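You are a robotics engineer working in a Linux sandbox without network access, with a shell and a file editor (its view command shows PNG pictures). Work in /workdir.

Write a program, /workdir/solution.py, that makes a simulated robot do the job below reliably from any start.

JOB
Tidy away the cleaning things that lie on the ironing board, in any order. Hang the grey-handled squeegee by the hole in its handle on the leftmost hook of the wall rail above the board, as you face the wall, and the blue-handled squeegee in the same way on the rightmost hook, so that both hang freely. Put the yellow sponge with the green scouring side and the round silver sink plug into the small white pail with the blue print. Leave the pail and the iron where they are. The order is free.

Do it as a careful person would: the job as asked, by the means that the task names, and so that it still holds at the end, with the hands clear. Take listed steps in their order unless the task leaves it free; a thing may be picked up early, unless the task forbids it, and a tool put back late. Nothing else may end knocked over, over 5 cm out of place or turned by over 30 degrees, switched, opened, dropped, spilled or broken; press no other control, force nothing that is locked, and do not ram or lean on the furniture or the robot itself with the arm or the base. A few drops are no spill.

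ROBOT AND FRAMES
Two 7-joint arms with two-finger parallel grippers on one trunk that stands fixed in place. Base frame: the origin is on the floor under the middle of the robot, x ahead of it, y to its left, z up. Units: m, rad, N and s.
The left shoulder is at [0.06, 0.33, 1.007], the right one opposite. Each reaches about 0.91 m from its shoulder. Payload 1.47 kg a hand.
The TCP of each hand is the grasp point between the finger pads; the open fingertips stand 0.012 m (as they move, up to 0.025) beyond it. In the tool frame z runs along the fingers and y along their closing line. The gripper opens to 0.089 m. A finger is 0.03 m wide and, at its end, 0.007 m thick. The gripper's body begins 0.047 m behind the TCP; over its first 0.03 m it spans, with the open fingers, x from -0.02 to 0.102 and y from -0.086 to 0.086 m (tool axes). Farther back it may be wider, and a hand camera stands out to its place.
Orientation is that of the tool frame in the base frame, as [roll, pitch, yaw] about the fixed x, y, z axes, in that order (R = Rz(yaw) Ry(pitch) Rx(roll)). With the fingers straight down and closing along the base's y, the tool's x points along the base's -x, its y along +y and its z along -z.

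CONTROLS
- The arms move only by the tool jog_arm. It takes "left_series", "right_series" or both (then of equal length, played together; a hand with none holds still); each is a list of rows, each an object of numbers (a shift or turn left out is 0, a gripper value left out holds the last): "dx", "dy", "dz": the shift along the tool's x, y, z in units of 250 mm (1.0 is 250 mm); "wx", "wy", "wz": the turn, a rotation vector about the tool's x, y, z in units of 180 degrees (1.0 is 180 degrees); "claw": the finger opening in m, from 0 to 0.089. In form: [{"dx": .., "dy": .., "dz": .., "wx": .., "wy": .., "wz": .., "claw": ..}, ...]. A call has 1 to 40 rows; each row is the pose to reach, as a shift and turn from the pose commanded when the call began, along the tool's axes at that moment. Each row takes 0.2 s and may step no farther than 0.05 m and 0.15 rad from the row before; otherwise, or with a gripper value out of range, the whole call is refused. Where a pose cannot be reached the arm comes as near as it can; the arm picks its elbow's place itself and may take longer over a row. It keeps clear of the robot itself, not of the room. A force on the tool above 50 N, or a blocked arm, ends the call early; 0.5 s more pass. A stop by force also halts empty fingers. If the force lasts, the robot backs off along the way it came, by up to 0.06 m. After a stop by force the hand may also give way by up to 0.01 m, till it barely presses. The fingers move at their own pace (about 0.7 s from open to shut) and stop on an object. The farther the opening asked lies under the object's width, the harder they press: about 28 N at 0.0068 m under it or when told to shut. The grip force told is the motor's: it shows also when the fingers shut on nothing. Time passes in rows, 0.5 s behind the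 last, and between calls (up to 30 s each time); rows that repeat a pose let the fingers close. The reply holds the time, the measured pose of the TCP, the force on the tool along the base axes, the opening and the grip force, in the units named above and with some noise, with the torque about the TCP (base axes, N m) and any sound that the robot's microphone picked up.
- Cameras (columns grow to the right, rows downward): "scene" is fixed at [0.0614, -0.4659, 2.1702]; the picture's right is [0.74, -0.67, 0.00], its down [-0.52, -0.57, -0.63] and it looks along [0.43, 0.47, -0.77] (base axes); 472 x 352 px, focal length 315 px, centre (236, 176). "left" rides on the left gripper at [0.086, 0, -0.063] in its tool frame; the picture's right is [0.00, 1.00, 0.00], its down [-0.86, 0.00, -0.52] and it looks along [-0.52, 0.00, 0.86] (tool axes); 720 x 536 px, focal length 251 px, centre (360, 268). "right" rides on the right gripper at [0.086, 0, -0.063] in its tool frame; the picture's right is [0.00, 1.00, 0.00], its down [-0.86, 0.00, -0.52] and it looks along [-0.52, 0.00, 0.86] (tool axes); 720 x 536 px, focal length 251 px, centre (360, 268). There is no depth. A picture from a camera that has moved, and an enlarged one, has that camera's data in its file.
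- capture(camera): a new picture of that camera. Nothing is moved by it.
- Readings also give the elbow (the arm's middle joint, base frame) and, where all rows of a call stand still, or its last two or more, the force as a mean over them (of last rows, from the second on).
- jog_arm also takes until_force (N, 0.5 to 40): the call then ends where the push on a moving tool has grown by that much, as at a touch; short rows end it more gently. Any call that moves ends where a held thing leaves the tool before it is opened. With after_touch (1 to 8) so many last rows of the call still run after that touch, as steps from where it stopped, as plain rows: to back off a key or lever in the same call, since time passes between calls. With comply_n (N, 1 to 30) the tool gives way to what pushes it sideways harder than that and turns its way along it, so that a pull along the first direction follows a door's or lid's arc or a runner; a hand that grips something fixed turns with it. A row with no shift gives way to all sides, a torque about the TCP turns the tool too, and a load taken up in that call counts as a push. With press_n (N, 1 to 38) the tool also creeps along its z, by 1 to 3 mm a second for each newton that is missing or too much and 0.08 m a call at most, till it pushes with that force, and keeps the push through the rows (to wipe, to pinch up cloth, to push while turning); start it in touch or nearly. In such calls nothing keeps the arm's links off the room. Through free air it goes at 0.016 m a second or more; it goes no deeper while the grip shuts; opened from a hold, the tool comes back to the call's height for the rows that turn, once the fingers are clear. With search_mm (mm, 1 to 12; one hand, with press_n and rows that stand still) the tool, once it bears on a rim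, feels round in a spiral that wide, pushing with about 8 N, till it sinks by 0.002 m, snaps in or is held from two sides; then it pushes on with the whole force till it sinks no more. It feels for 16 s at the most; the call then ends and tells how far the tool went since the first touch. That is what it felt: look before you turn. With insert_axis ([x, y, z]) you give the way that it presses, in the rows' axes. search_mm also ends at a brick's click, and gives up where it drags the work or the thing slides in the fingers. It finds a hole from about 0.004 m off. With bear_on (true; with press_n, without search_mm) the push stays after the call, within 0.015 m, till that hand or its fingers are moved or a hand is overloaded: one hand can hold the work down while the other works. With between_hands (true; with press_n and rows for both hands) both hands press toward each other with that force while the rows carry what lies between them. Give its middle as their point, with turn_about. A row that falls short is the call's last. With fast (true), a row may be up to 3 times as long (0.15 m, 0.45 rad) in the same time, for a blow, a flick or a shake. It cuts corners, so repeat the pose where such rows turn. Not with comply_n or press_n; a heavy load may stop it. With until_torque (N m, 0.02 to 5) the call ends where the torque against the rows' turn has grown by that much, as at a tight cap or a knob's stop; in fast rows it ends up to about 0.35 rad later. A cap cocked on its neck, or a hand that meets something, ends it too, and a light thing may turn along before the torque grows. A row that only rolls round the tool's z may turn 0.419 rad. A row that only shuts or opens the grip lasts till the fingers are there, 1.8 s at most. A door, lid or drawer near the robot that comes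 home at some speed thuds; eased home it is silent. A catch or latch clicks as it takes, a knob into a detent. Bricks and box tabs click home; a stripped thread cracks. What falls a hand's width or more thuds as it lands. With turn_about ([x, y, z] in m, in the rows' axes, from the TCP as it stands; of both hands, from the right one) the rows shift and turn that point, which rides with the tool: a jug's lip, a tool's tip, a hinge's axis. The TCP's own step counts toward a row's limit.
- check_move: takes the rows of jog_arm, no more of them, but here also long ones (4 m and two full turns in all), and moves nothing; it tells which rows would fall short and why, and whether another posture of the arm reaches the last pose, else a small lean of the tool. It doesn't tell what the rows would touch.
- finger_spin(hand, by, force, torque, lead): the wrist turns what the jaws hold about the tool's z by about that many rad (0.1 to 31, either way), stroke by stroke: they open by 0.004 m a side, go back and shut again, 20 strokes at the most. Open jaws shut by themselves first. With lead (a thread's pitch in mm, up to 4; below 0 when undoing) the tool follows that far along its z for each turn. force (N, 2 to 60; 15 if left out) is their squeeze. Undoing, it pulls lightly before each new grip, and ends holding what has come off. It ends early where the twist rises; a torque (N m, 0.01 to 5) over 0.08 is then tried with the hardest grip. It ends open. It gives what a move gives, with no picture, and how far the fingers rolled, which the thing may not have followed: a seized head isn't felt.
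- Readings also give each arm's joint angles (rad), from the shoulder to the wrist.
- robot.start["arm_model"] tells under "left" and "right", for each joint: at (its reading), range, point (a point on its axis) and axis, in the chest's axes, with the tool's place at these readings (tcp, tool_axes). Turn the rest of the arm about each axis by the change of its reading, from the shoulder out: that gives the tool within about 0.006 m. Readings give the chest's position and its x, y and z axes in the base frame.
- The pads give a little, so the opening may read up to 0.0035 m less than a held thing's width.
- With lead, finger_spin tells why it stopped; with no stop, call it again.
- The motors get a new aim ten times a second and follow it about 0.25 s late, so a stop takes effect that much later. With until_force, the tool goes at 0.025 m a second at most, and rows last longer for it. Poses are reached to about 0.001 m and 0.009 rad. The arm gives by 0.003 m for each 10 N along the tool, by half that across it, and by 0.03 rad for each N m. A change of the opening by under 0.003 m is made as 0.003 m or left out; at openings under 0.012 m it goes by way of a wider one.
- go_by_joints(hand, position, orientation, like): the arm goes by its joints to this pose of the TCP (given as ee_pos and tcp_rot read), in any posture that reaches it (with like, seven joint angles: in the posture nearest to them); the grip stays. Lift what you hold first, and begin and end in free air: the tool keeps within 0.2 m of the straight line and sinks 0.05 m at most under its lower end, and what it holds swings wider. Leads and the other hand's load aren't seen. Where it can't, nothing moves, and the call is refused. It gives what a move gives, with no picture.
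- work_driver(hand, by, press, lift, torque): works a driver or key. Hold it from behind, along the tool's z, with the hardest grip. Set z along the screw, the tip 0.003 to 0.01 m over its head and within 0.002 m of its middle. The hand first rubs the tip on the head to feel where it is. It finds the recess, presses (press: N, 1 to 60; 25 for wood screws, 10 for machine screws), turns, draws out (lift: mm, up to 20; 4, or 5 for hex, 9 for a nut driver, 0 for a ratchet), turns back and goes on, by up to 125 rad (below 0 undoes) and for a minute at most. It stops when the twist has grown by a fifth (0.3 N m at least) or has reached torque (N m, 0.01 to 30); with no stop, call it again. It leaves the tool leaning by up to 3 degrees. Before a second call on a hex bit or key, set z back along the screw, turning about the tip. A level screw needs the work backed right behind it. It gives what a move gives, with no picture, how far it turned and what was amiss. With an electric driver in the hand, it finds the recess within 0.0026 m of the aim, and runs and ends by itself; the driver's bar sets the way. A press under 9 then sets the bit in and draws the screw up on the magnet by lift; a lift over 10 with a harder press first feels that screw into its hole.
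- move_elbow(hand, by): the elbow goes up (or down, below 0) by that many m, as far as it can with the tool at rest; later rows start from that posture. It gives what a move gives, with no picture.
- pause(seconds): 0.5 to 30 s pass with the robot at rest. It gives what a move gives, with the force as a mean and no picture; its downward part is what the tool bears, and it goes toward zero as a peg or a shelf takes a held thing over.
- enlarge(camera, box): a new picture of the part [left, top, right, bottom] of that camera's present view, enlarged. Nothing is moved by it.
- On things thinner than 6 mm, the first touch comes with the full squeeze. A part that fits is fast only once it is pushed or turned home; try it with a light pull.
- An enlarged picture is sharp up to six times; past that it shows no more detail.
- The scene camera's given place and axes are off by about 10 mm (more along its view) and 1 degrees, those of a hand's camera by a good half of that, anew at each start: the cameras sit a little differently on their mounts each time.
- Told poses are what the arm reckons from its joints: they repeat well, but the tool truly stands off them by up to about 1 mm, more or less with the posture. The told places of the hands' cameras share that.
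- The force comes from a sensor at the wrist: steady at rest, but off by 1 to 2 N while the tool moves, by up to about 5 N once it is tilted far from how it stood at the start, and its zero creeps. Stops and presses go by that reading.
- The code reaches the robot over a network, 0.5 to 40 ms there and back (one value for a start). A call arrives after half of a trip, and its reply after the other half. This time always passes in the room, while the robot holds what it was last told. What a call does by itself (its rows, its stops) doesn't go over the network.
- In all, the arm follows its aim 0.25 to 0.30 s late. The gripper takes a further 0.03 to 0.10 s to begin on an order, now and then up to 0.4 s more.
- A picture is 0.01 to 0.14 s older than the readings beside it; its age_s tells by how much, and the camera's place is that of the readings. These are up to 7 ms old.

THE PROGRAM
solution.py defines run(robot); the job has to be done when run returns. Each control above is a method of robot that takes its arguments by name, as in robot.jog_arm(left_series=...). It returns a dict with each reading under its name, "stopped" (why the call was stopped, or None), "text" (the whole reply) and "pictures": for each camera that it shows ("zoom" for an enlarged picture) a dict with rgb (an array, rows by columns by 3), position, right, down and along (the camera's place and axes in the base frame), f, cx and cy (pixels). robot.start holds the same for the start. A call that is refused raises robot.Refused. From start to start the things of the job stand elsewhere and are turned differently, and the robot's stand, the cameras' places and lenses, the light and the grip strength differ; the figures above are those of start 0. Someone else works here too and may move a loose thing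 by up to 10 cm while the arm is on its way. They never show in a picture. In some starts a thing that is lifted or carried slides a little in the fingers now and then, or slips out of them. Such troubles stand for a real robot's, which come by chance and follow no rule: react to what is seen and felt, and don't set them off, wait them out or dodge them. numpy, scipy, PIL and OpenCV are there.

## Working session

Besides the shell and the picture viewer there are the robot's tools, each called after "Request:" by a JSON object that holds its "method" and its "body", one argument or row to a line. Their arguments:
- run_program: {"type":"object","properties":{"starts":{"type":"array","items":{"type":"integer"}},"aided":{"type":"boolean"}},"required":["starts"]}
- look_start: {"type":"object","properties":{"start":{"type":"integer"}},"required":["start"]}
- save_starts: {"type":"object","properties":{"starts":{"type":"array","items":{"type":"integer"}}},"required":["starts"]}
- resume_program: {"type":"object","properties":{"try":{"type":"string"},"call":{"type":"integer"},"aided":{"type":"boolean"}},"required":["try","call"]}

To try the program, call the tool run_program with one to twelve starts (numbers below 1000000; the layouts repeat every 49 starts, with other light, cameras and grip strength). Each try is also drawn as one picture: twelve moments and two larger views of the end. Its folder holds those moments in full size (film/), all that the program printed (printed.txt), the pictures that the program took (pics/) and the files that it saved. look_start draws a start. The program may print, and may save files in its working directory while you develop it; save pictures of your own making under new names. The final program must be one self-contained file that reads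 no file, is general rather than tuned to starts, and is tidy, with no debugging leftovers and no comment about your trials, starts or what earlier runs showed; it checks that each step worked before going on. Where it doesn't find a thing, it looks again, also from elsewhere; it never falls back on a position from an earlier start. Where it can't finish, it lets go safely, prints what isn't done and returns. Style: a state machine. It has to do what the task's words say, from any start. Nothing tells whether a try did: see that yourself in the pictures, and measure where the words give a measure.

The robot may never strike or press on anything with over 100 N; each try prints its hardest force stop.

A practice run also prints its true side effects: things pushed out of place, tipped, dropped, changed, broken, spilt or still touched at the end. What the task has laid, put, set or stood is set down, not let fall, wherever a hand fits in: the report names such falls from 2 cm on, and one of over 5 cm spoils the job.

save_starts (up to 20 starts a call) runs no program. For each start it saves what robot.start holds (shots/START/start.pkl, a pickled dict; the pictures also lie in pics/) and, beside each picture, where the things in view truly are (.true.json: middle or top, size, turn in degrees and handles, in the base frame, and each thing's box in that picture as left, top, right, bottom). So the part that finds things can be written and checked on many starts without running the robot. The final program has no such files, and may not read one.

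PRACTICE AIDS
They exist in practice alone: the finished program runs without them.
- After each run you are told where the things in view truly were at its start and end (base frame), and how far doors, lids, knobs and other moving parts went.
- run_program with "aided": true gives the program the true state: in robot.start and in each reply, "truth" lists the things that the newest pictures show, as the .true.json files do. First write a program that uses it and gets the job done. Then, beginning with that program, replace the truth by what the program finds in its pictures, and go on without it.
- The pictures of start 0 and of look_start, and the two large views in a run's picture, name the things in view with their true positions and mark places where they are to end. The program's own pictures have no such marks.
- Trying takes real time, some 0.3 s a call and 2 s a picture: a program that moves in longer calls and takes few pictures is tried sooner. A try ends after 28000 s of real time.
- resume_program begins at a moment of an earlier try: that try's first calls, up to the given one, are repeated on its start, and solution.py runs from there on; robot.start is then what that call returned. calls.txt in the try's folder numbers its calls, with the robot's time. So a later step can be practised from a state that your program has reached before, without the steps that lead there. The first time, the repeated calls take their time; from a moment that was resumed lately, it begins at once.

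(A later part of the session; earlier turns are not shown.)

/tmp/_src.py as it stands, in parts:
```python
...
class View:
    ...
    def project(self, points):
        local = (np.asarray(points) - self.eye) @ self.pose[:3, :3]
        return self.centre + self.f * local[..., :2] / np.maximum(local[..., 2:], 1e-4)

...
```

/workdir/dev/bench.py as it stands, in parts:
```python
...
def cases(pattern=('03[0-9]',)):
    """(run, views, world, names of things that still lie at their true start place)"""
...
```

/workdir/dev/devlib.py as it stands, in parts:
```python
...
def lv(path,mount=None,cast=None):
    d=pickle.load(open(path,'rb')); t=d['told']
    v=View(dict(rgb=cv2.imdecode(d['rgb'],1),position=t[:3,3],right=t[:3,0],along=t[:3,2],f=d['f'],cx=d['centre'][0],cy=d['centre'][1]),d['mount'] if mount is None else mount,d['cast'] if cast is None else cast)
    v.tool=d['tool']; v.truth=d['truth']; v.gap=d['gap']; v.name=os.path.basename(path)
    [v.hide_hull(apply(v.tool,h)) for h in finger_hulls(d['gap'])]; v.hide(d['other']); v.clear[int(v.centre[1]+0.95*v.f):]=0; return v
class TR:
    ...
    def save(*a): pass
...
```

Request:
{"method": "run_program", "body": {
  "starts": [401,411,415,422,426,431,438,410,433,404,419,436],
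  "aided": false
}}

```text
start 401: the program ran to its end; ended at 665 s after 498 calls; force stops 0; side effects: none; picture: runs/046_start401/film.png
truly, at the start (base frame, m): plug middle [0.334, -0.018, 0.893], turned -105.0 degrees; yogurt pail middle [0.562, 0.045, 0.937], turned 116.0 degrees; squeegee middle [0.393, 0.313, 0.892], turned 30.0 degrees; left laundry hook rail hook top [0.69, 0.0, 1.555], turned -90.0 degrees; squeegee middle [0.367, -0.213, 0.892], turned -4.0 degrees; right laundry hook rail hook top [0.69, -0.5, 1.555], turned -90.0 degrees; sponge middle [0.315, 0.097, 0.895], turned -71.0 degrees; wool wash bottle middle [0.506, 0.457, 1.465], turned -117.0 degrees; cedar balls box middle [0.497, 0.568, 1.43], turned -93.0 degrees; wool wash bottle middle [0.602, 0.456, 1.465], turned -98.0 degrees; iron heat dial middle [0.475, 0.541, 0.939], turned to 0.0 degrees (shut 0.0, open 270.0); cedar balls box middle [0.577, 0.569, 1.43], turned -89.0 degrees; iron middle [0.46, 0.541, 0.936], turned 0.0 degrees; ironing starch bottle middle [0.505, 0.675, 1.47], turned -75.0 degrees
truly, at the end (base frame, m): yogurt pail middle [0.562, 0.045, 0.937], turned 116.0 degrees; squeegee middle [0.685, 0.0, 1.472], turned 88.0 degrees; left laundry hook rail hook top [0.69, 0.0, 1.555], turned -90.0 degrees; squeegee middle [0.685, -0.5, 1.472], turned 90.0 degrees; right laundry hook rail hook top [0.69, -0.5, 1.555], turned -90.0 degrees; sponge middle [0.565, 0.045, 0.92], turned -150.0 degrees; cedar balls box middle [0.497, 0.568, 1.43], turned -93.0 degrees; wool wash bottle middle [0.506, 0.457, 1.465], turned -117.0 degrees; ironing starch bottle middle [0.505, 0.675, 1.47], turned -75.0 degrees; stain bars box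 middle [0.49, 0.78, 1.397], turned -90.0 degrees
truly, parts that move: iron heat dial turns from 0 (shut) to 270 (open) degrees: 0 at the start, 0 to 0 on the way, 0 at the end; pail handle turns from 0 (shut) to 200 (open) degrees: -0 at the start, -0 to -0 on the way, -0 at the end
all is tidied away

start 411: the program ran to its end; ended at 662 s after 479 calls; force stops 0; side effects: none; picture: runs/046_start411/film.png
truly, at the start (base frame, m): plug middle [0.457, -0.076, 0.893], turned 168.0 degrees; yogurt pail middle [0.68, -0.03, 0.937], turned -90.0 degrees; squeegee middle [0.546, 0.261, 0.892], turned -154.0 degrees; left laundry hook rail hook top [0.84, 0.25, 1.555], turned -90.0 degrees; squeegee middle [0.581, -0.262, 0.892], turned 6.0 degrees; right laundry hook rail hook top [0.84, -0.25, 1.555], turned -90.0 degrees; sponge middle [0.49, 0.05, 0.895], turned 0.0 degrees; iron heat dial middle [0.625, 0.499, 0.939], turned to 0.0 degrees (shut 0.0, open 270.0)
truly, at the end (base frame, m): yogurt pail middle [0.68, -0.03, 0.937], turned -90.0 degrees; squeegee middle [0.835, 0.25, 1.472], turned 89.0 degrees; left laundry hook rail hook top [0.84, 0.25, 1.555], turned -90.0 degrees; squeegee middle [0.835, -0.25, 1.472], turned 89.0 degrees; right laundry hook rail hook top [0.84, -0.25, 1.555], turned -90.0 degrees; sponge middle [0.677, -0.033, 0.917], turned -150.0 degrees
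truly, parts that move: iron heat dial turns from 0 (shut) to 270 (open) degrees: 0 at the start, 0 to 0 on the way, 0 at the end; pail handle turns from 0 (shut) to 200 (open) degrees: -0 at the start, -0 to -0 on the way, -0 at the end
all is tidied away

start 415: the program ran to its end; ended at 729 s after 519 calls; force stops 0; side effects: none; picture: runs/046_start415/film.png
truly, at the start (base frame, m): plug middle [0.373, -0.067, 0.893], turned -92.0 degrees; yogurt pail middle [0.56, 0.087, 0.937], turned -6.0 degrees; squeegee middle [0.548, 0.323, 0.892], turned 26.0 degrees; left laundry hook rail hook top [0.74, 0.05, 1.555], turned -90.0 degrees; squeegee middle [0.564, -0.212, 0.892], turned -78.0 degrees; right laundry hook rail hook top [0.74, -0.45, 1.555], turned -90.0 degrees; sponge middle [0.401, 0.034, 0.895], turned 174.0 degrees; wool wash bottle middle [0.556, 0.507, 1.465], turned -117.0 degrees; cedar balls box middle [0.547, 0.618, 1.43], turned -93.0 degrees; iron heat dial middle [0.525, 0.552, 0.939], turned to 0.0 degrees (shut 0.0, open 270.0); wool wash bottle middle [0.652, 0.506, 1.465], turned -98.0 degrees
truly, at the end (base frame, m): yogurt pail middle [0.56, 0.087, 0.937], turned -6.0 degrees; squeegee middle [0.735, 0.05, 1.472], turned 90.0 degrees; left laundry hook rail hook top [0.74, 0.05, 1.555], turned -90.0 degrees; squeegee middle [0.735, -0.45, 1.472], turned 90.0 degrees; right laundry hook rail hook top [0.74, -0.45, 1.555], turned -90.0 degrees; sponge middle [0.562, 0.089, 0.92], turned 58.0 degrees; cedar balls box middle [0.547, 0.618, 1.43], turned -93.0 degrees
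truly, parts that move: iron heat dial turns from 0 (shut) to 270 (open) degrees: 0 at the start, 0 to 0 on the way, 0 at the end; pail handle turns from 0 (shut) to 200 (open) degrees: -0 at the start, -0 to -0 on the way, -0 at the end
grasp: the left hand did not get there: stopped in row 5 (left hand): the held thing left the tool; the commanded pose is now the measured one
the grey squeegee has slipped from the hand
all is tidied away

start 422: the program ran to its end; ended at 905 s after 630 calls; force stops 0; side effects: none; picture: runs/046_start422/film.png
truly, at the start (base frame, m): plug middle [0.256, -0.13, 0.893], turned -90.0 degrees; yogurt pail middle [0.492, -0.048, 0.937], turned -175.0 degrees; squeegee middle [0.47, 0.237, 0.892], turned -111.0 degrees; left laundry hook rail hook top [0.79, 0.1, 1.555], turned -90.0 degrees; squeegee middle [0.354, -0.281, 0.892], turned -180.0 degrees; right laundry hook rail hook top [0.79, -0.4, 1.555], turned -90.0 degrees; sponge middle [0.271, -0.025, 0.895], turned 82.0 degrees; iron heat dial middle [0.391, 0.479, 0.939], turned to 0.0 degrees (shut 0.0, open 270.0); iron middle [0.376, 0.479, 0.936], turned 0.0 degrees
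truly, at the end (base frame, m): yogurt pail middle [0.492, -0.048, 0.937], turned -175.0 degrees; squeegee middle [0.785, 0.1, 1.472], turned 90.0 degrees; left laundry hook rail hook top [0.79, 0.1, 1.555], turned -90.0 degrees; squeegee middle [0.785, -0.4, 1.472], turned 89.0 degrees; right laundry hook rail hook top [0.79, -0.4, 1.555], turned -90.0 degrees; sponge middle [0.504, -0.045, 0.915], turned 67.0 degrees; iron middle [0.376, 0.479, 0.936], turned 0.0 degrees
truly, parts that move: iron heat dial turns from 0 (shut) to 270 (open) degrees: 0 at the start, 0 to 0 on the way, 0 at the end; pail handle turns from 0 (shut) to 200 (open) degrees: -0 at the start, -0 to -0 on the way, -0 at the end
grasp: the left hand did not get there: stopped in row 3 (left hand): the held thing left the tool; the commanded pose is now the measured one
the grey squeegee has slipped from the hand
sight_hook: the hole of the grey squeegee is not seen
sight_hook: the hole of the grey squeegee is not seen
sight_hook: the hole of the grey squeegee is not seen
sight_hook: the hole of the grey squeegee is not seen
grasp: the left hand did not get there: stopped in row 1 (left hand): the held thing left the tool; the commanded pose is now the measured one
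the grey squeegee has slipped from the hand
grasp: the left hand did not get there: stopped in row 4 (left hand): the held thing left the tool; the commanded pose is now the measured one
the grey squeegee has slipped from the hand
all is tidied away

start 426: the program ran to its end; ended at 613 s after 466 calls; force stops 0; side effects: none; picture: runs/046_start426/film.png
truly, at the start (base frame, m): plug middle [0.259, -0.13, 0.893], turned -90.0 degrees; yogurt pail middle [0.449, -0.05, 0.937], turned -90.0 degrees; squeegee middle [0.313, 0.223, 0.892], turned -63.0 degrees; left laundry hook rail hook top [0.79, 0.1, 1.555], turned -90.0 degrees; squeegee middle [0.379, -0.28, 0.892], turned -90.0 degrees; right laundry hook rail hook top [0.79, -0.4, 1.555], turned -90.0 degrees; sponge middle [0.245, -0.019, 0.895], turned -53.0 degrees; iron heat dial middle [0.394, 0.479, 0.939], turned to 0.0 degrees (shut 0.0, open 270.0); iron middle [0.379, 0.479, 0.936], turned 0.0 degrees; pail handle middle [0.402, -0.05, 0.949], turned to -0.0 degrees (shut 0.0, open 200.0); wool wash bottle middle [0.606, 0.557, 1.465], turned -117.0 degrees
truly, at the end (base frame, m): yogurt pail middle [0.449, -0.05, 0.937], turned -90.0 degrees; squeegee middle [0.785, 0.1, 1.472], turned 88.0 degrees; left laundry hook rail hook top [0.79, 0.1, 1.555], turned -90.0 degrees; squeegee middle [0.785, -0.4, 1.472], turned 90.0 degrees; right laundry hook rail hook top [0.79, -0.4, 1.555], turned -90.0 degrees; sponge middle [0.452, -0.043, 0.921], turned -86.0 degrees; iron heat dial middle [0.394, 0.479, 0.939], turned to 0.0 degrees (shut 0.0, open 270.0); iron middle [0.379, 0.479, 0.936], turned 0.0 degrees
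truly, parts that move: iron heat dial turns from 0 (shut) to 270 (open) degrees: 0 at the start, 0 to 0 on the way, 0 at the end; pail handle turns from 0 (shut) to 200 (open) degrees: -0 at the start, -0 to -0 on the way, -0 at the end
all is tidied away

start 431: the program ran to its end; ended at 764 s after 553 calls; force stops 0; side effects: none; picture: runs/046_start431/film.png
truly, at the start (base frame, m): plug middle [0.26, -0.136, 0.893], turned -69.0 degrees; yogurt pail middle [0.415, -0.088, 0.937], turned 4.0 degrees; squeegee middle [0.407, 0.19, 0.892], turned -108.0 degrees; left laundry hook rail hook top [0.59, 0.2, 1.555], turned -90.0 degrees; squeegee middle [0.315, -0.313, 0.892], turned -1.0 degrees; right laundry hook rail hook top [0.59, -0.3, 1.555], turned -90.0 degrees; sponge middle [0.262, -0.022, 0.895], turned 89.0 degrees; iron heat dial middle [0.375, 0.468, 0.939], turned to 0.0 degrees (shut 0.0, open 270.0); pail handle middle [0.418, -0.135, 0.949], turned to -0.0 degrees (shut 0.0, open 200.0); iron middle [0.36, 0.468, 0.936], turned 0.0 degrees; wool wash bottle middle [0.406, 0.657, 1.465], turned -117.0 degrees
truly, at the end (base frame, m): yogurt pail middle [0.415, -0.088, 0.937], turned 3.0 degrees; squeegee middle [0.585, 0.2, 1.472], turned 90.0 degrees; left laundry hook rail hook top [0.59, 0.2, 1.555], turned -90.0 degrees; squeegee middle [0.585, -0.3, 1.472], turned 89.0 degrees; right laundry hook rail hook top [0.59, -0.3, 1.555], turned -90.0 degrees; sponge middle [0.408, -0.093, 0.914], turned 84.0 degrees; wool wash bottle middle [0.406, 0.657, 1.465], turned -117.0 degrees; iron middle [0.36, 0.468, 0.936], turned 0.0 degrees
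truly, parts that move: iron heat dial turns from 0 (shut) to 270 (open) degrees: 0 at the start, 0 to 0 on the way, 0 at the end; pail handle turns from 0 (shut) to 200 (open) degrees: -0 at the start, -0 to -0 on the way, -0 at the end
grasp: the left hand did not get there: stopped in row 5 (left hand): the held thing left the tool; the commanded pose is now the measured one
the sink plug has slipped from the hand
all is tidied away

start 438: the program ran to its end; ended at 600 s after 440 calls; force stops 0; side effects: none; picture: runs/046_start438/film.png
truly, at the start (base frame, m): plug middle [0.255, -0.04, 0.893], turned -3.0 degrees; yogurt pail middle [0.436, 0.028, 0.937], turned -53.0 degrees; squeegee middle [0.444, 0.306, 0.892], turned -80.0 degrees; left laundry hook rail hook top [0.79, 0.2, 1.555], turned -90.0 degrees; squeegee middle [0.37, -0.219, 0.892], turned -7.0 degrees; right laundry hook rail hook top [0.79, -0.3, 1.555], turned -90.0 degrees; sponge middle [0.227, 0.322, 0.895], turned 120.0 degrees; iron heat dial middle [0.378, 0.579, 0.939], turned to 0.0 degrees (shut 0.0, open 270.0); iron middle [0.363, 0.579, 0.936], turned 0.0 degrees; pail handle middle [0.398, 0.0, 0.949], turned to -0.0 degrees (shut 0.0, open 200.0)
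truly, at the end (base frame, m): yogurt pail middle [0.436, 0.028, 0.937], turned -53.0 degrees; squeegee middle [0.785, 0.2, 1.472], turned 89.0 degrees; left laundry hook rail hook top [0.79, 0.2, 1.555], turned -90.0 degrees; squeegee middle [0.785, -0.3, 1.472], turned 89.0 degrees; right laundry hook rail hook top [0.79, -0.3, 1.555], turned -90.0 degrees; sponge middle [0.441, 0.022, 0.918], turned 119.0 degrees; iron heat dial middle [0.378, 0.579, 0.939], turned to 0.0 degrees (shut 0.0, open 270.0); iron middle [0.363, 0.579, 0.936], turned 0.0 degrees
truly, parts that move: iron heat dial turns from 0 (shut) to 270 (open) degrees: 0 at the start, 0 to 0 on the way, 0 at the end; pail handle turns from 0 (shut) to 200 (open) degrees: -0 at the start, -0 to -0 on the way, -0 at the end
all is tidied away

start 410: the program ran to its end; ended at 654 s after 490 calls; force stops 0; side effects: none; picture: runs/046_start410/film.png
truly, at the start (base frame, m): plug middle [0.245, -0.324, 0.893], turned -139.0 degrees; yogurt pail middle [0.592, -0.284, 0.937], turned -134.0 degrees; squeegee middle [0.747, -0.103, 0.892], turned -21.0 degrees; left laundry hook rail hook top [0.7, -0.276, 1.555], turned -135.0 degrees; squeegee middle [0.329, -0.442, 0.892], turned -135.0 degrees; right laundry hook rail hook top [0.346, -0.629, 1.555], turned -135.0 degrees; sponge middle [0.469, -0.094, 0.895], turned 49.0 degrees; pail handle middle [0.558, -0.25, 0.949], turned to -0.0 degrees (shut 0.0, open 200.0); ironing board middle [0.471, -0.3, 0.439], turned -135.0 degrees
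truly, at the end (base frame, m): plug middle [0.619, -0.277, 0.897], turned 92.0 degrees; yogurt pail middle [0.592, -0.284, 0.937], turned -135.0 degrees; squeegee middle [0.696, -0.272, 1.472], turned 44.0 degrees; left laundry hook rail hook top [0.7, -0.276, 1.555], turned -135.0 degrees; squeegee middle [0.343, -0.626, 1.472], turned 45.0 degrees; right laundry hook rail hook top [0.346, -0.629, 1.555], turned -135.0 degrees; sponge middle [0.585, -0.284, 0.917], turned 12.0 degrees
truly, parts that move: pail handle turns from 0 (shut) to 200 (open) degrees: -0 at the start, -0 to -0 on the way, -0 at the end; iron heat dial turns from 0 (shut) to 270 (open) degrees: 0 at the start, 0 to 0 on the way, 0 at the end
all is tidied away

start 433: the program ran to its end; ended at 676 s after 478 calls; force stops 0; side effects: none; picture: runs/046_start433/film.png
truly, at the start (base frame, m): plug middle [0.317, -0.12, 0.893], turned -12.0 degrees; yogurt pail middle [0.612, -0.138, 0.937], turned -135.0 degrees; squeegee middle [0.779, 0.042, 0.892], turned 94.0 degrees; left laundry hook rail hook top [0.7, -0.276, 1.555], turned -135.0 degrees; squeegee middle [0.421, -0.295, 0.892], turned 31.0 degrees; right laundry hook rail hook top [0.346, -0.629, 1.555], turned -135.0 degrees; sponge middle [0.672, 0.236, 0.895], turned -148.0 degrees; pail handle middle [0.578, -0.105, 0.949], turned to -0.0 degrees (shut 0.0, open 200.0)
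truly, at the end (base frame, m): yogurt pail middle [0.612, -0.138, 0.937], turned -135.0 degrees; squeegee middle [0.697, -0.272, 1.472], turned 44.0 degrees; left laundry hook rail hook top [0.7, -0.276, 1.555], turned -135.0 degrees; squeegee middle [0.343, -0.626, 1.472], turned 45.0 degrees; right laundry hook rail hook top [0.346, -0.629, 1.555], turned -135.0 degrees; sponge middle [0.607, -0.147, 0.913], turned 120.0 degrees
truly, parts that move: pail handle turns from 0 (shut) to 200 (open) degrees: -0 at the start, -0 to -0 on the way, -0 at the end; iron heat dial turns from 0 (shut) to 270 (open) degrees: 0 at the start, 0 to 0 on the way, 0 at the end
the way to the sponge is planned anew
all is tidied away

start 404: the program ran to its end; ended at 694 s after 520 calls; force stops 0; side effects: none; picture: runs/046_start404/film.png
truly, at the start (base frame, m): plug middle [0.203, -0.026, 0.893], turned -95.0 degrees; yogurt pail middle [0.451, 0.099, 0.937], turned 166.0 degrees; squeegee middle [0.321, 0.364, 0.892], turned 19.0 degrees; left laundry hook rail hook top [0.64, 0.25, 1.555], turned -90.0 degrees; squeegee middle [0.392, -0.173, 0.892], turned -73.0 degrees; right laundry hook rail hook top [0.64, -0.25, 1.555], turned -90.0 degrees; sponge middle [0.268, 0.09, 0.895], turned -22.0 degrees; pail handle middle [0.462, 0.145, 0.949], turned to -0.0 degrees (shut 0.0, open 200.0); iron heat dial middle [0.365, 0.629, 0.939], turned to 0.0 degrees (shut 0.0, open 270.0)
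truly, at the end (base frame, m): yogurt pail middle [0.451, 0.099, 0.937], turned 166.0 degrees; squeegee middle [0.635, 0.25, 1.472], turned 90.0 degrees; left laundry hook rail hook top [0.64, 0.25, 1.555], turned -90.0 degrees; squeegee middle [0.635, -0.25, 1.472], turned 89.0 degrees; right laundry hook rail hook top [0.64, -0.25, 1.555], turned -90.0 degrees; sponge middle [0.461, 0.09, 0.919], turned 88.0 degrees; iron heat dial middle [0.365, 0.629, 0.939], turned to 0.0 degrees (shut 0.0, open 270.0); wool wash bottle middle [0.456, 0.707, 1.465], turned -117.0 degrees; iron middle [0.35, 0.629, 0.936], turned 0.0 degrees; cedar balls box middle [0.447, 0.818, 1.43], turned -93.0 degrees
truly, parts that move: pail handle turns from 0 (shut) to 200 (open) degrees: -0 at the start, -0 to -0 on the way, -0 at the end; iron heat dial turns from 0 (shut) to 270 (open) degrees: 0 at the start, 0 to 0 on the way, 0 at the end
grasp: the fingers did not close on the sink plug
all is tidied away

start 419: the program ran to its end; ended at 746 s after 537 calls; force stops 0; side effects: none; picture: runs/046_start419/film.png
truly, at the start (base frame, m): plug middle [0.324, -0.081, 0.893], turned 37.0 degrees; yogurt pail middle [0.526, -0.001, 0.937], turned -132.0 degrees; squeegee middle [0.534, 0.268, 0.892], turned -81.0 degrees; left laundry hook rail hook top [0.69, 0.25, 1.555], turned -90.0 degrees; squeegee middle [0.48, -0.297, 0.892], turned 20.0 degrees; right laundry hook rail hook top [0.69, -0.25, 1.555], turned -90.0 degrees; sponge middle [0.334, 0.077, 0.895], turned -5.0 degrees; iron heat dial middle [0.475, 0.49, 0.939], turned to 0.0 degrees (shut 0.0, open 270.0); iron middle [0.46, 0.49, 0.936], turned 0.0 degrees; pail handle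 middle [0.491, 0.031, 0.949], turned to -0.0 degrees (shut 0.0, open 200.0)
truly, at the end (base frame, m): yogurt pail middle [0.526, -0.001, 0.937], turned -132.0 degrees; squeegee middle [0.685, 0.25, 1.472], turned 89.0 degrees; left laundry hook rail hook top [0.69, 0.25, 1.555], turned -90.0 degrees; squeegee middle [0.685, -0.25, 1.472], turned 89.0 degrees; right laundry hook rail hook top [0.69, -0.25, 1.555], turned -90.0 degrees; sponge middle [0.519, -0.011, 0.914], turned 89.0 degrees
truly, parts that move: iron heat dial turns from 0 (shut) to 270 (open) degrees: 0 at the start, 0 to 0 on the way, 0 at the end; pail handle turns from 0 (shut) to 200 (open) degrees: -0 at the start, -0 to -0 on the way, -0 at the end
align: the hand met something over the sponge
all is tidied away

start 436: the program ran to its end; ended at 673 s after 488 calls; force stops 0; side effects: none; picture: runs/046_start436/film.png
truly, at the start (base frame, m): plug middle [0.312, 0.061, 0.893], turned 109.0 degrees; yogurt pail middle [0.482, 0.064, 0.937], turned -80.0 degrees; squeegee middle [0.446, 0.339, 0.892], turned -3.0 degrees; left laundry hook rail hook top [0.64, 0.15, 1.555], turned -90.0 degrees; squeegee middle [0.338, -0.172, 0.892], turned 92.0 degrees; right laundry hook rail hook top [0.64, -0.35, 1.555], turned -90.0 degrees; sponge middle [0.29, 0.171, 0.895], turned 0.0 degrees; wool wash bottle middle [0.456, 0.607, 1.465], turned -117.0 degrees; pail handle middle [0.436, 0.056, 0.949], turned to -0.0 degrees (shut 0.0, open 200.0); wool wash bottle middle [0.552, 0.606, 1.465], turned -98.0 degrees; iron heat dial middle [0.425, 0.62, 0.939], turned to 0.0 degrees (shut 0.0, open 270.0)
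truly, at the end (base frame, m): yogurt pail middle [0.482, 0.064, 0.937], turned -80.0 degrees; squeegee middle [0.635, 0.15, 1.472], turned 89.0 degrees; left laundry hook rail hook top [0.64, 0.15, 1.555], turned -90.0 degrees; squeegee middle [0.635, -0.35, 1.472], turned 90.0 degrees; right laundry hook rail hook top [0.64, -0.35, 1.555], turned -90.0 degrees; sponge middle [0.472, 0.07, 0.915], turned -67.0 degrees; wool wash bottle middle [0.456, 0.607, 1.465], turned -117.0 degrees; cedar balls box middle [0.447, 0.718, 1.43], turned -93.0 degrees
truly, parts that move: pail handle turns from 0 (shut) to 200 (open) degrees: -0 at the start, -0 to -0 on the way, -0 at the end; iron heat dial turns from 0 (shut) to 270 (open) degrees: 0 at the start, 0 to 0 on the way, 0 at the end
all is tidied away
```

```bash
cd /workdir && cp solution.py final_046.py && cat dev/proof.py && python dev/proof.py 046 401:0.562,0.045 411:0.68,-0.03 415:0.56,0.087 422:0.492,-0.048 426:0.449,-0.05 431:0.415,-0.088 438:0.436,0.028 410:0.592,-0.284 433:0.612,-0.138 404:0.451,0.099 419:0.526,-0.001 436:0.482,0.064
```

```text
import sys,glob,json,cv2,numpy as np
# usage: proof.py RUN start:x,y ...
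run=sys.argv[1]; tiles=[]
for a in sys.argv[2:]:
    s,xy=a.split(':'); p=np.array([*map(float,xy.split(',')),0.88]); d=f'runs/{run}_start{s}'
    got=[]
    for j in sorted(glob.glob(d+'/pics/*.json')):
        if 'zoom' in j or 'scene' in j or '.true' in j: continue
        c=json.load(open(j)); c=c.get('camera',c) if isinstance(c.get('camera'),dict) else c
        e=np.array(c['position']); v=p-e
        if np.linalg.norm(v[:2])<0.13 and v@np.array(c['along'])/np.linalg.norm(v)>0.998 and e[2]>1.12: got.append(j)
    ims=[cv2.resize(cv2.imread(g[:-4]+'png')[268-125:268+125,360-125:360+125],(190,190)) for g in (got[0],got[-1])]
    f=cv2.imread(d+'/film.png')[400:590,985:1255]
    t=np.hstack(ims+[f]); t=np.clip(t*1.35,0,255).astype(np.uint8); cv2.putText(t,s,(3,16),0,0.55,(0,255,255),2); tiles.append(t)
if len(tiles)%2: tiles.append(tiles[0]*0)
cv2.imwrite('view/a.png',np.vstack([np.hstack(tiles[i:i+2]) for i in range(0,len(tiles),2)]))
```

View /workdir/view/a.png

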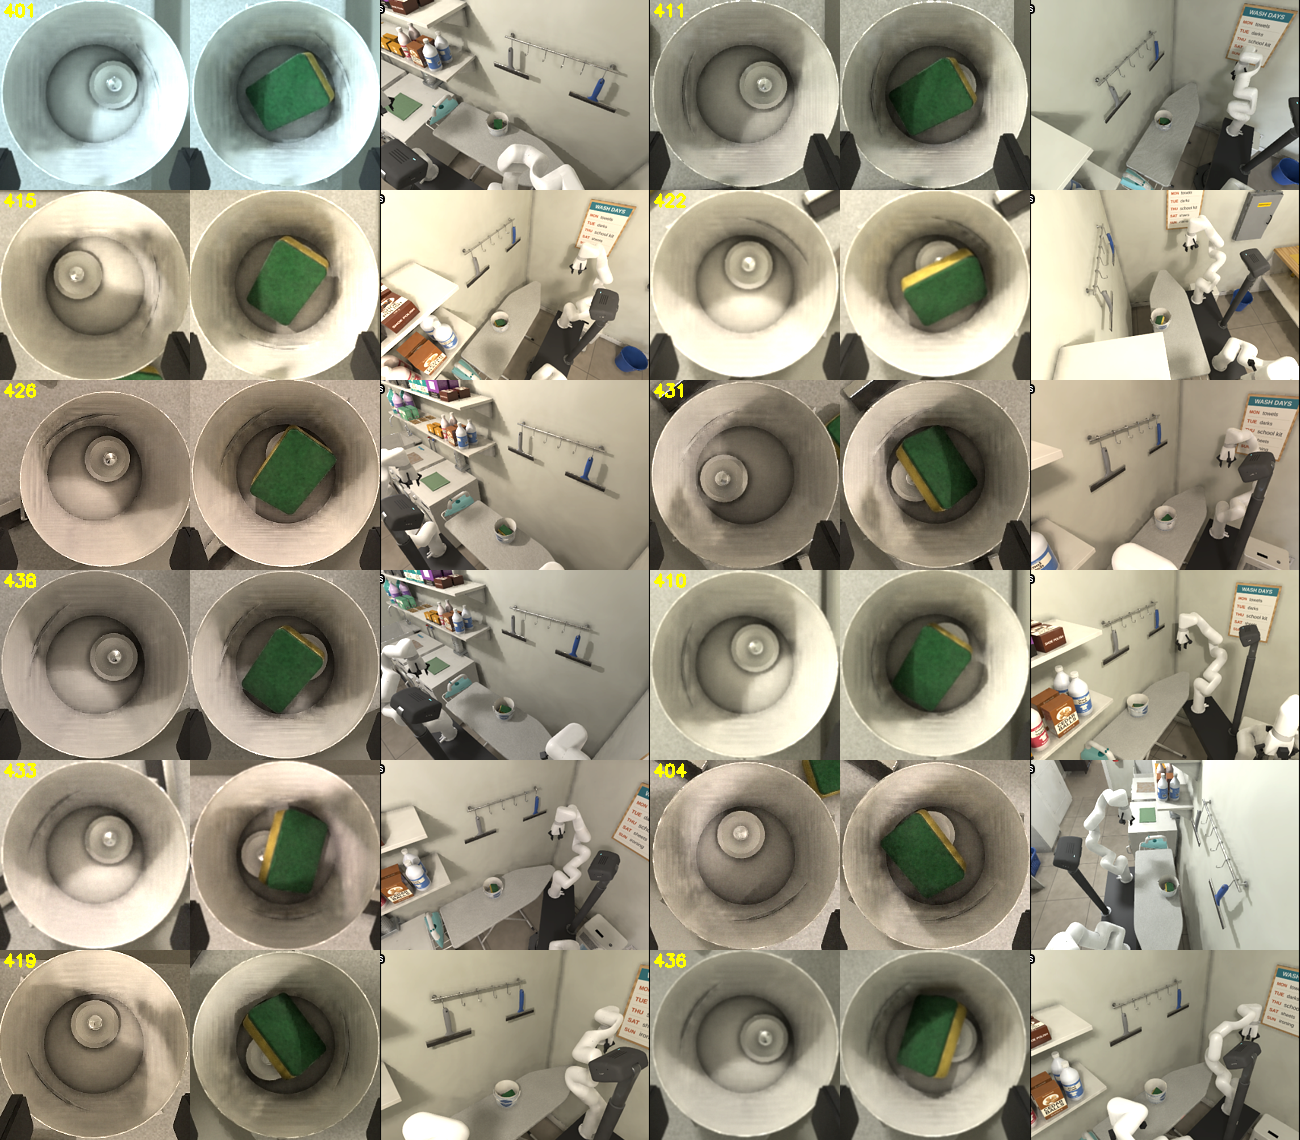

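```bash
cd /workdir && cat dev/pl.py; cat dev/mm.py; grep -n -i "left the tool" runs/046_start422/calls.txt | cut -c1-250; sed -n 1,5p runs/046_start422/calls.txt | cut -c1-250; ls runs/046_start422/pics | grep png | wc -l
```

```text
import sys,glob,os
d='runs/'+sys.argv[1]
calls=[l.split() for l in open(d+'/calls.txt')]
caps=[c for c in calls if c[3] in('capture','enlarge')]
pics=sorted((os.path.basename(p)[:-4] for p in glob.glob(d+'/pics/*.png') if '/000_' not in p),key=lambda s:int(s.split('_')[0]))
a,b=map(float,sys.argv[2:4])
print(' '.join(f'{p}(c{c[0]},{float(c[1]):.0f}s)' for p,c in zip(pics,caps) if a<float(c[1])<b))
import sys,glob,cv2,numpy as np
# mm.py RUN cols scale n...
d='runs/'+sys.argv[1]; cols=int(sys.argv[2]); sc=float(sys.argv[3]); ims=[]
for n in sys.argv[4:]:
    p=glob.glob(f'{d}/pics/{int(n):03d}_*.png')[0]
    im=cv2.resize(cv2.imread(p),(int(720*sc),int(536*sc)),interpolation=cv2.INTER_AREA); cv2.putText(im,n,(3,16),0,0.55,(0,255,255),2); ims.append(im)
while len(ims)%cols: ims.append(ims[0]*0)
cv2.imwrite('view/a.png',np.vstack([np.hstack(ims[i:i+cols]) for i in range(0,len(ims),cols)]))
1 1.7 s jog_arm
2 3.3 s go_by_joints
3 4.3 s jog_arm
4 5.9 s go_by_joints
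5 7.0 s pause
110
```

View /workdir/runs/046_start422/film.png

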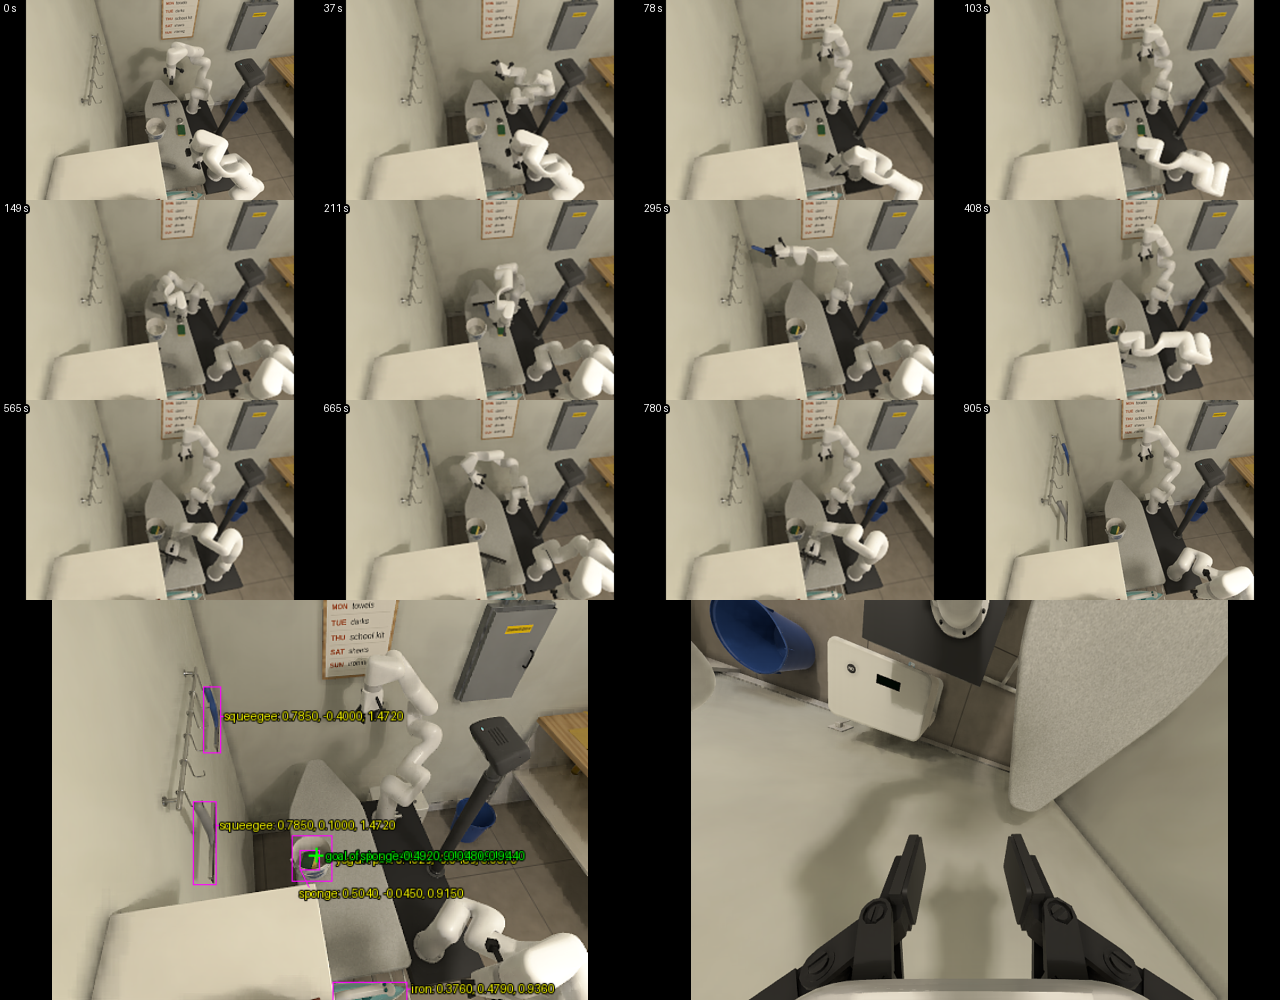

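```bash
cd /workdir && python dev/pl.py 046_start422 380 830
```

```text
314_right(c276,382s) 329_left(c289,409s) 333_left(c293,415s) 337_left(c297,421s) 346_left(c305,435s) 353_left(c312,453s) 362_left(c320,465s) 366_left(c324,471s) 370_left(c328,477s) 381_left(c338,493s) 400_left(c356,514s) 406_right(c362,526s) 409_right(c365,529s) 422_left(c377,550s) 426_left(c381,556s) 430_left(c385,562s) 438_zoom(c392,570s) 441_zoom(c395,573s) 444_zoom(c398,577s) 447_zoom(c401,580s) 453_left(c407,589s) 461_left(c414,608s) 465_left(c418,612s) 469_left(c422,618s) 473_left(c426,623s) 492_left(c444,650s) 495_left(c447,653s) 503_right(c454,666s) 506_right(c457,670s) 517_left(c468,692s) 521_left(c472,699s) 526_left(c476,704s) 537_left(c487,722s) 542_left(c492,733s) 550_right(c499,746s) 553_right(c502,750s) 566_left(c515,773s) 570_left(c519,780s) 575_left(c523,784s) 582_zoom(c530,793s) 586_zoom(c534,800s) 589_zoom(c537,803s) 592_zoom(c540,805s) 594_zoom(c542,807s) 597_zoom(c545,811s) 600_zoom(c548,814s) 610_zoom(c557,822s) 614_zoom(c561,826s) 618_zoom(c565,830s)
```

```bash
cd /workdir && python dev/mm.py 046_start422 4 0.45 337 353 370 381 430 438 447 453 461 473 492 526 537 575 582 586
```

```text
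(no output)
```

View /workdir/view/a.png

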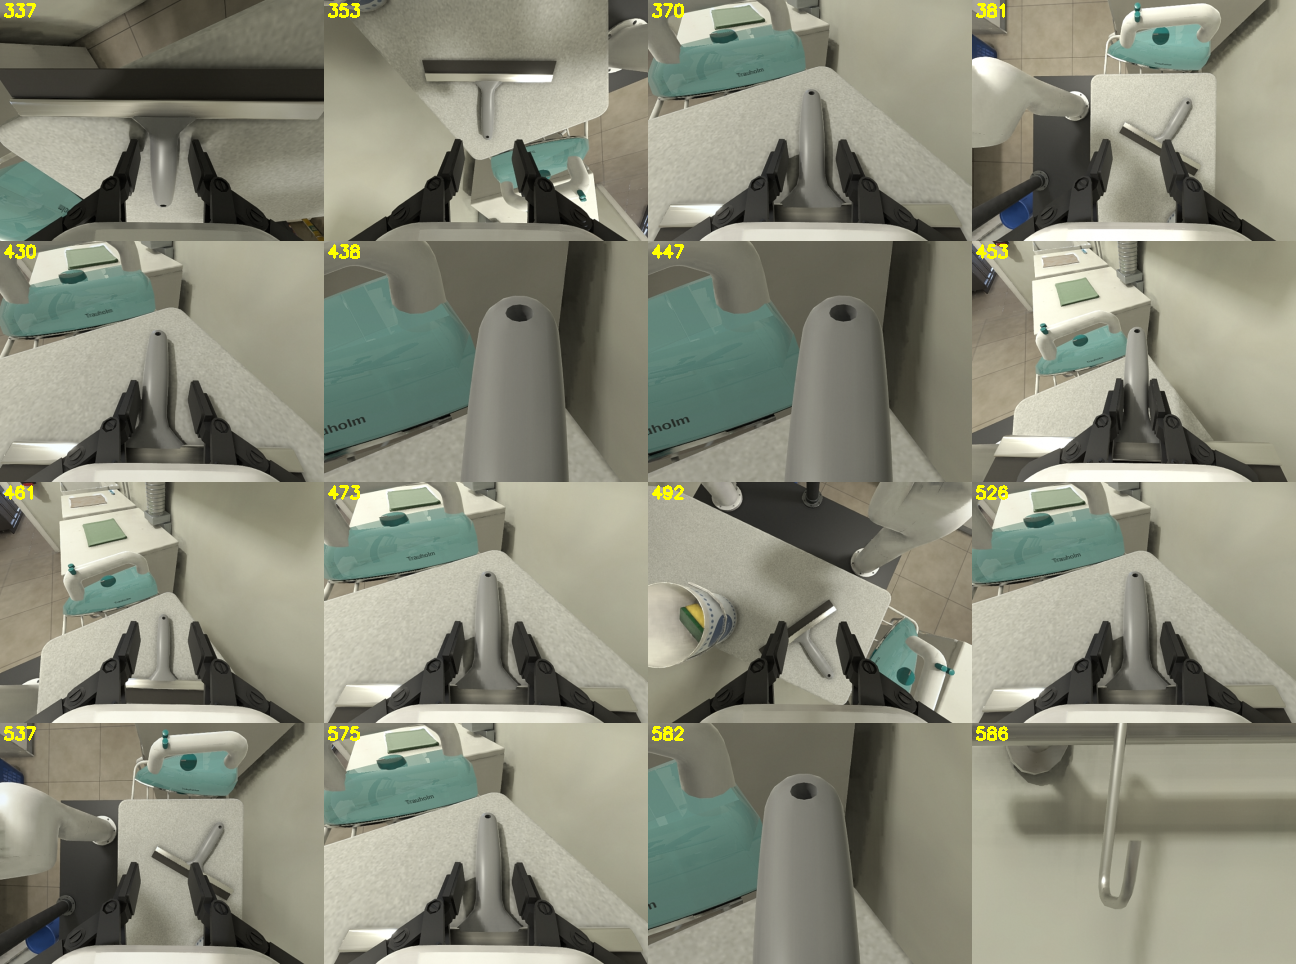

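```bash
cd /workdir && cp -r parts parts_046 && cat dev/mk.sh dev/drops.py dev/shim.py dev/ed.py; cat dev/devlib.py | head -70; for s in 384 352 356 361; do ls runs/045_start$s | grep -i "survey\|check_goals" | tail -7 | tr '\n' ' '; tail -1 runs/045_start$s/calls.txt; done; ls runs/042_start300 | grep survey | tail -4;  tail -1 runs/042_start300/calls.txt
```

```text
#!/bin/bash
# experiment build: parts + tracing + optional script
cd /workdir; cat parts/p[1-9]*.py dev/trace.py $1 > solution.py


# ---- practice: drops in mid-carry
import random as _r, time as _t
_rng=_r.Random(_t.time()); _drops=collections.Counter(); _jog=Arm.jog
def _dropping(self,targets,**o):
    job=getattr(TR,'job',None)
    if job and job.held is not None and TR.tag in('go_to_pail','sight_hook','go_to_place','put_in_pail') and not o:
        th=job.plan.thing; k=_rng.randrange(len(targets))
        c=apply(inverse(job.world.board)@targets[k],self.load[:,:3].mean(0))
        if _drops[th.name]<1 and inside_board(c)>0.05 and c[2]<0.33 and _rng.random()<0.5:
            _drops[th.name]+=1; _jog(self,targets[:k+1])
            LOG('!! DROP',th.name,c.round(3)); self.claw(job.plan.grip.opening); self.claw(job.plan.grip.squeeze)
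            return 'practice drop'
    return _jog(self,targets,**o)
Arm.jog=_dropping
MOST_TRIES=9
def print(*a):
    LOG('!!',*a)
    if str(a[0]).startswith(('all is','not done')): _print(*a)


_run=run
def run(robot):
    global locate_board
    locate_board=lambda views: np.array([[0.9998797779799223, -0.015505792041078641, 0.0, 0.4480745969453517], [0.015505792041078645, 0.9998797779799224, 0.0, 0.5067164968052117], [0.0, 0.0, 1.0, 0.879], [0.0, 0.0, 0.0, 1.0]])
    robot.start["pictures"]={h:robot.capture(camera=h)["pictures"][h] for h in HANDS}
    _run(robot)
class Ed:
    def __init__(s,name):
        import glob; s.p=glob.glob(f'/workdir/parts/{name}*')[0] if not name.startswith('/') else name; s.s=open(s.p).read()
    def rep(s,a,b):
        assert s.s.count(a)==1,(s.s.count(a),a); s.s=s.s.replace(a,b); open(s.p,'w').write(s.s); return s
    def cut(s,a,b,new):
        assert s.s.count(a)==1,(s.s.count(a),a); i=s.s.index(a); j=len(s.s) if b is None else s.s.index(b,i+1); s.s=s.s[:i]+new+s.s[j:]; open(s.p,'w').write(s.s); return s
import sys,glob,pickle,json,time,os
sys.path.insert(0,'/workdir/dev')
from mont import mont
src=''.join(open(f).read() for f in sorted(glob.glob('/workdir/parts/p[1-9]*.py')))+'\nnp.set_printoptions(precision=4,suppress=True,linewidth=200)\nfrom PIL import Image\n'
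open('/tmp/_src.py','w').write(src)
exec(compile(src,'/tmp/_src.py','exec'))
_View=View
def View(p,mount=None,cast=0.0): return _View(p,np.zeros(6) if mount is None else mount,cast)
def loadv(path,mount=None):
    d=pickle.load(open(path,'rb')); t=d['told']
    v=View(dict(rgb=d['rgb'],position=t[:3,3],right=t[:3,0],along=t[:3,2],f=d['f'],cx=d['centre'][0],cy=d['centre'][1]),d.get('mount') if mount is None else mount); v.extra=d['extra']; v.tool=d.get('tool'); v.clear=d.get('clear',v.clear); return v
def shot(s):
    d=pickle.load(open(f'/workdir/shots/{s}/start.pkl','rb')); t=json.load(open(f'/workdir/shots/{s}/pics/000_scene.true.json'))['things']
    return d,t
class Fake:
    class Refused(Exception): pass
    def __init__(s,start,truth=None):
        s.start=dict(start); s.start['truth']=truth; s.kin={h:Kinematics(start,h) for h in HANDS}; s.q={h:s.kin[h].rest.copy() for h in HANDS}; s.gap={h:0.089 for h in HANDS}; s.calls=0; s.travelled=0; s.log=[]
        s.cam={h:inverse(s.kin[h].tool)@View(start['pictures'][h]).told for h in HANDS}
    def rep(s):
        s.calls+=1; r=dict(text='',stopped=None,pictures={},clock=0,truth=s.start['truth'])
        for h in HANDS:
            T=s.kin[h].tool_pose(s.q[h])[0]; r[h+'_ee_pos']=T[:3,3].tolist(); r[h+'_tcp_rot']=Rotation.from_matrix(T[:3,:3]).as_euler('xyz').tolist()
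            r[h+'_joint angles']=s.q[h].tolist(); r[h+'_finger_gap']=s.gap[h]; r[h+'_ft_force']=[0,0,0]; r[h+'_ft_torque']=[0,0,0]
        return r
    def jog_arm(s,left_series=None,right_series=None,**kw):
        for h,rows in(('left',left_series),('right',right_series)):
            if not rows: continue
            T0=s.kin[h].tool_pose(s.q[h])[0]
            for r in rows:
                T=T0@twist(np.array([r.get(k,0) for k in('dx','dy','dz','wx','wy','wz')])*[.25,.25,.25,np.pi,np.pi,np.pi])
                q,ok=s.kin[h].solve(T,s.q[h][None],15,0.0); s.q[h]=q[0]
                if not ok[0]: print('fake: row short',h)
                if 'claw' in r: s.gap[h]=max(r['claw'],0.027)
        return s.rep()
    def go_by_joints(s,hand,position,orientation,like):
        s.travelled+=np.linalg.norm((s.q[hand]-like)*JOINT_WEIGHTS); s.q[hand]=np.array(like); return s.rep()
    def pause(s,seconds): return s.rep()
    def pic(s,h):
        T=s.kin[h].tool_pose(s.q[h])[0]@s.cam[h]; return dict(s.start['pictures'][h],position=T[:3,3],right=T[:3,0],down=T[:3,1],along=T[:3,2])
    def capture(s,camera): return dict(s.rep(),pictures={camera:s.pic(camera)})
    def enlarge(s,camera,box): return dict(s.rep(),pictures={'zoom':s.pic(camera)})

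def alltruth(s):
    T={}
    for cam in('scene','left','right'):
        for x in json.load(open(f'/workdir/shots/{s}/pics/000_{cam}.true.json'))['things']:
            T.setdefault(x['name'],{})[tuple(x.get('centre',x.get('top')))]=x
    return {k:list(v.values()) for k,v in T.items()}
def startviews(d):
    out=[]
    for h in HANDS:
        T=pose(d[h+'_ee_pos'],Rotation.from_euler('xyz',d[h+'_tcp_rot']).as_matrix())
        out.append(View(d['pictures'][h]).hide(moved_balls(T,hand_balls(0.089)[:-3])))
    return out
def draw(view,outline,frame,im=None,col=(255,0,0)):
    im=view.rgb.copy() if im is None else im
    p=apply(frame,outline.points); side=unit(np.cross(p-view.eye,outline.tangents@frame[:3,:3].T))
    for u in view.project(p+side*outline.bulges[:,None]):
        if np.abs(u).max()<5000: cv2.circle(im,(int(u[0]),int(u[1])),1,col,-1)
    return im

def note(*a): print('  #',*a)
def lv(path,mount=None,cast=None):
    d=pickle.load(open(path,'rb')); t=d['told']
    v=View(dict(rgb=cv2.imdecode(d['rgb'],1),position=t[:3,3],right=t[:3,0],along=t[:3,2],f=d['f'],cx=d['centre'][0],cy=d['centre'][1]),d['mount'] if mount is None else mount,d['cast'] if cast is None else cast)
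    v.tool=d['tool']; v.truth=d['truth']; v.gap=d['gap']; v.name=os.path.basename(path)
    [v.hide_hull(apply(v.tool,h)) for h in finger_hulls(d['gap'])]; v.hide(d['other']); v.clear[int(v.centre[1]+0.95*v.f):]=0; return v
class TR:
    def found(*a): pass
v094_check_goals_right.pkl v095_survey_right.pkl v096_survey_right.pkl v097_survey_left.pkl v098_survey_left.pkl v099_check_goals_right.pkl v100_check_goals_right.pkl 598 938.7 s jog_arm
v090_check_goals_left.pkl v091_survey_left.pkl v092_survey_left.pkl v093_survey_right.pkl v094_survey_right.pkl v095_check_goals_left.pkl v096_check_goals_left.pkl 603 939.6 s jog_arm
v088_check_goals_left.pkl v089_survey_left.pkl v090_survey_left.pkl v091_survey_right.pkl v092_survey_right.pkl v093_check_goals_left.pkl v094_check_goals_left.pkl 553 878.7 s jog_arm
v086_check_goals_right.pkl v087_survey_right.pkl v088_survey_right.pkl v089_survey_left.pkl v090_survey_left.pkl v091_check_goals_right.pkl v092_check_goals_right.pkl 536 810.1 s jog_arm
v121_survey_left.pkl
v122_survey_left.pkl
v123_survey_right.pkl
v124_survey_right.pkl
795 1259.2 s jog_arm
```

```bash
cd /workdir && sed -n 70,120p dev/devlib.py; cat dev/mont.py; cat > /tmp/cases.py <<'E'
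import sys; sys.path.insert(0,'/workdir/dev')
from devlib import *
CASES={'045_start384':([0.688,-0.011,0.93],77,[0.612,-0.138]),'045_start352':([0.464,-0.105,0.927],-97,[0.562,0.045]),'045_start356':([0.565,0.33,0.926],168,[0.553,0.16]),'042_start300':([0.451,0.022,0.928],88,[0.446,0.168]),'045_start361':([0.549,-0.239,1.007],111,None)}
def sv(r,k=0):
    fs=sorted(glob.glob(f'/workdir/runs/{r}/v*survey*.pkl')); fs=fs[len(fs)-4-4*k:len(fs)-4*k]
    return [lv(f) for f in fs]
E
cat > /tmp/t.py <<'E'
exec(open('/tmp/cases.py').read())
rows=[]
for r,(m,yaw,p) in CASES.items():
    row=[]
    for v in sv(r):
        u=v.project(np.array(m)).astype(int); im=cv2.copyMakeBorder(v.rgb,400,400,400,400,0); u=np.clip(u,-200,[900,700])+400
        row.append(cv2.resize(im[u[1]-170:u[1]+170,u[0]-170:u[0]+170],(230,230),interpolation=cv2.INTER_AREA))
    rows.append(np.vstack(row))
Image.fromarray(np.hstack(rows)).save('/workdir/view/a.png')
E
python /tmp/t.py
```

```text
    def found(*a): pass
    def save(*a): pass
    def jogged(*a): pass
def true_world(s,board=None):
    T=alltruth(s); b=pickle.load(open('/workdir/dev/boards.pkl','rb'))[s].copy(); b[2,3]=0.879; d=shot(s)[0]; w=World(b,np.vstack([Kinematics(d,h).body(np.array(d[h+'_joint angles']),hand_balls(OPEN)) for h in HANDS]))
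    L=T.get('left laundry hook rail hook'); R=T.get('right laundry hook rail hook')
    yaw=np.radians((L or R)[0]['yaw']+90); l=np.array(L[0]['top']) if L else np.array(R[0]['top'])+0.5*heading(yaw+np.pi/2)
    w.rail=level(l,yaw)
    for th,n in((w.pail,'yogurt pail'),(w.plug,'plug'),(w.sponge,'sponge')): x=T[n][0]; th.frame=level([*x['centre'][:2],.879],np.radians(x['yaw']))
    sq=sorted(T['squeegee'],key=lambda x:-apply(inverse(b),x['centre'])[1])
    for th,x in zip(w.things[2:],sq): th.frame=level([*x['centre'][:2],.893],np.radians(x['yaw']-90))@pose([0.078,0,0])
    return w
import sys
from PIL import Image,ImageDraw
def mont(files,out,cols,scale=1.0,labels=None):
    ims=[Image.open(f).convert('RGB') if isinstance(f,str) else Image.fromarray(f) for f in files]
    w=int(max(i.width for i in ims)*scale);h=int(max(i.height for i in ims)*scale)
    rows=(len(ims)+cols-1)//cols
    M=Image.new('RGB',(w*cols,h*rows))
    for k,i in enumerate(ims):
        i=i.resize((int(i.width*scale),int(i.height*scale)),Image.LANCZOS)
        if labels: ImageDraw.Draw(i).text((3,3),str(labels[k]),fill=(255,255,0))
        M.paste(i,((k%cols)*w,(k//cols)*h))
    M.save(out)
if __name__=='__main__':
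    mont(sys.argv[4:],sys.argv[1],int(sys.argv[2]),float(sys.argv[3]),[f[-28:] for f in sys.argv[4:]])
```

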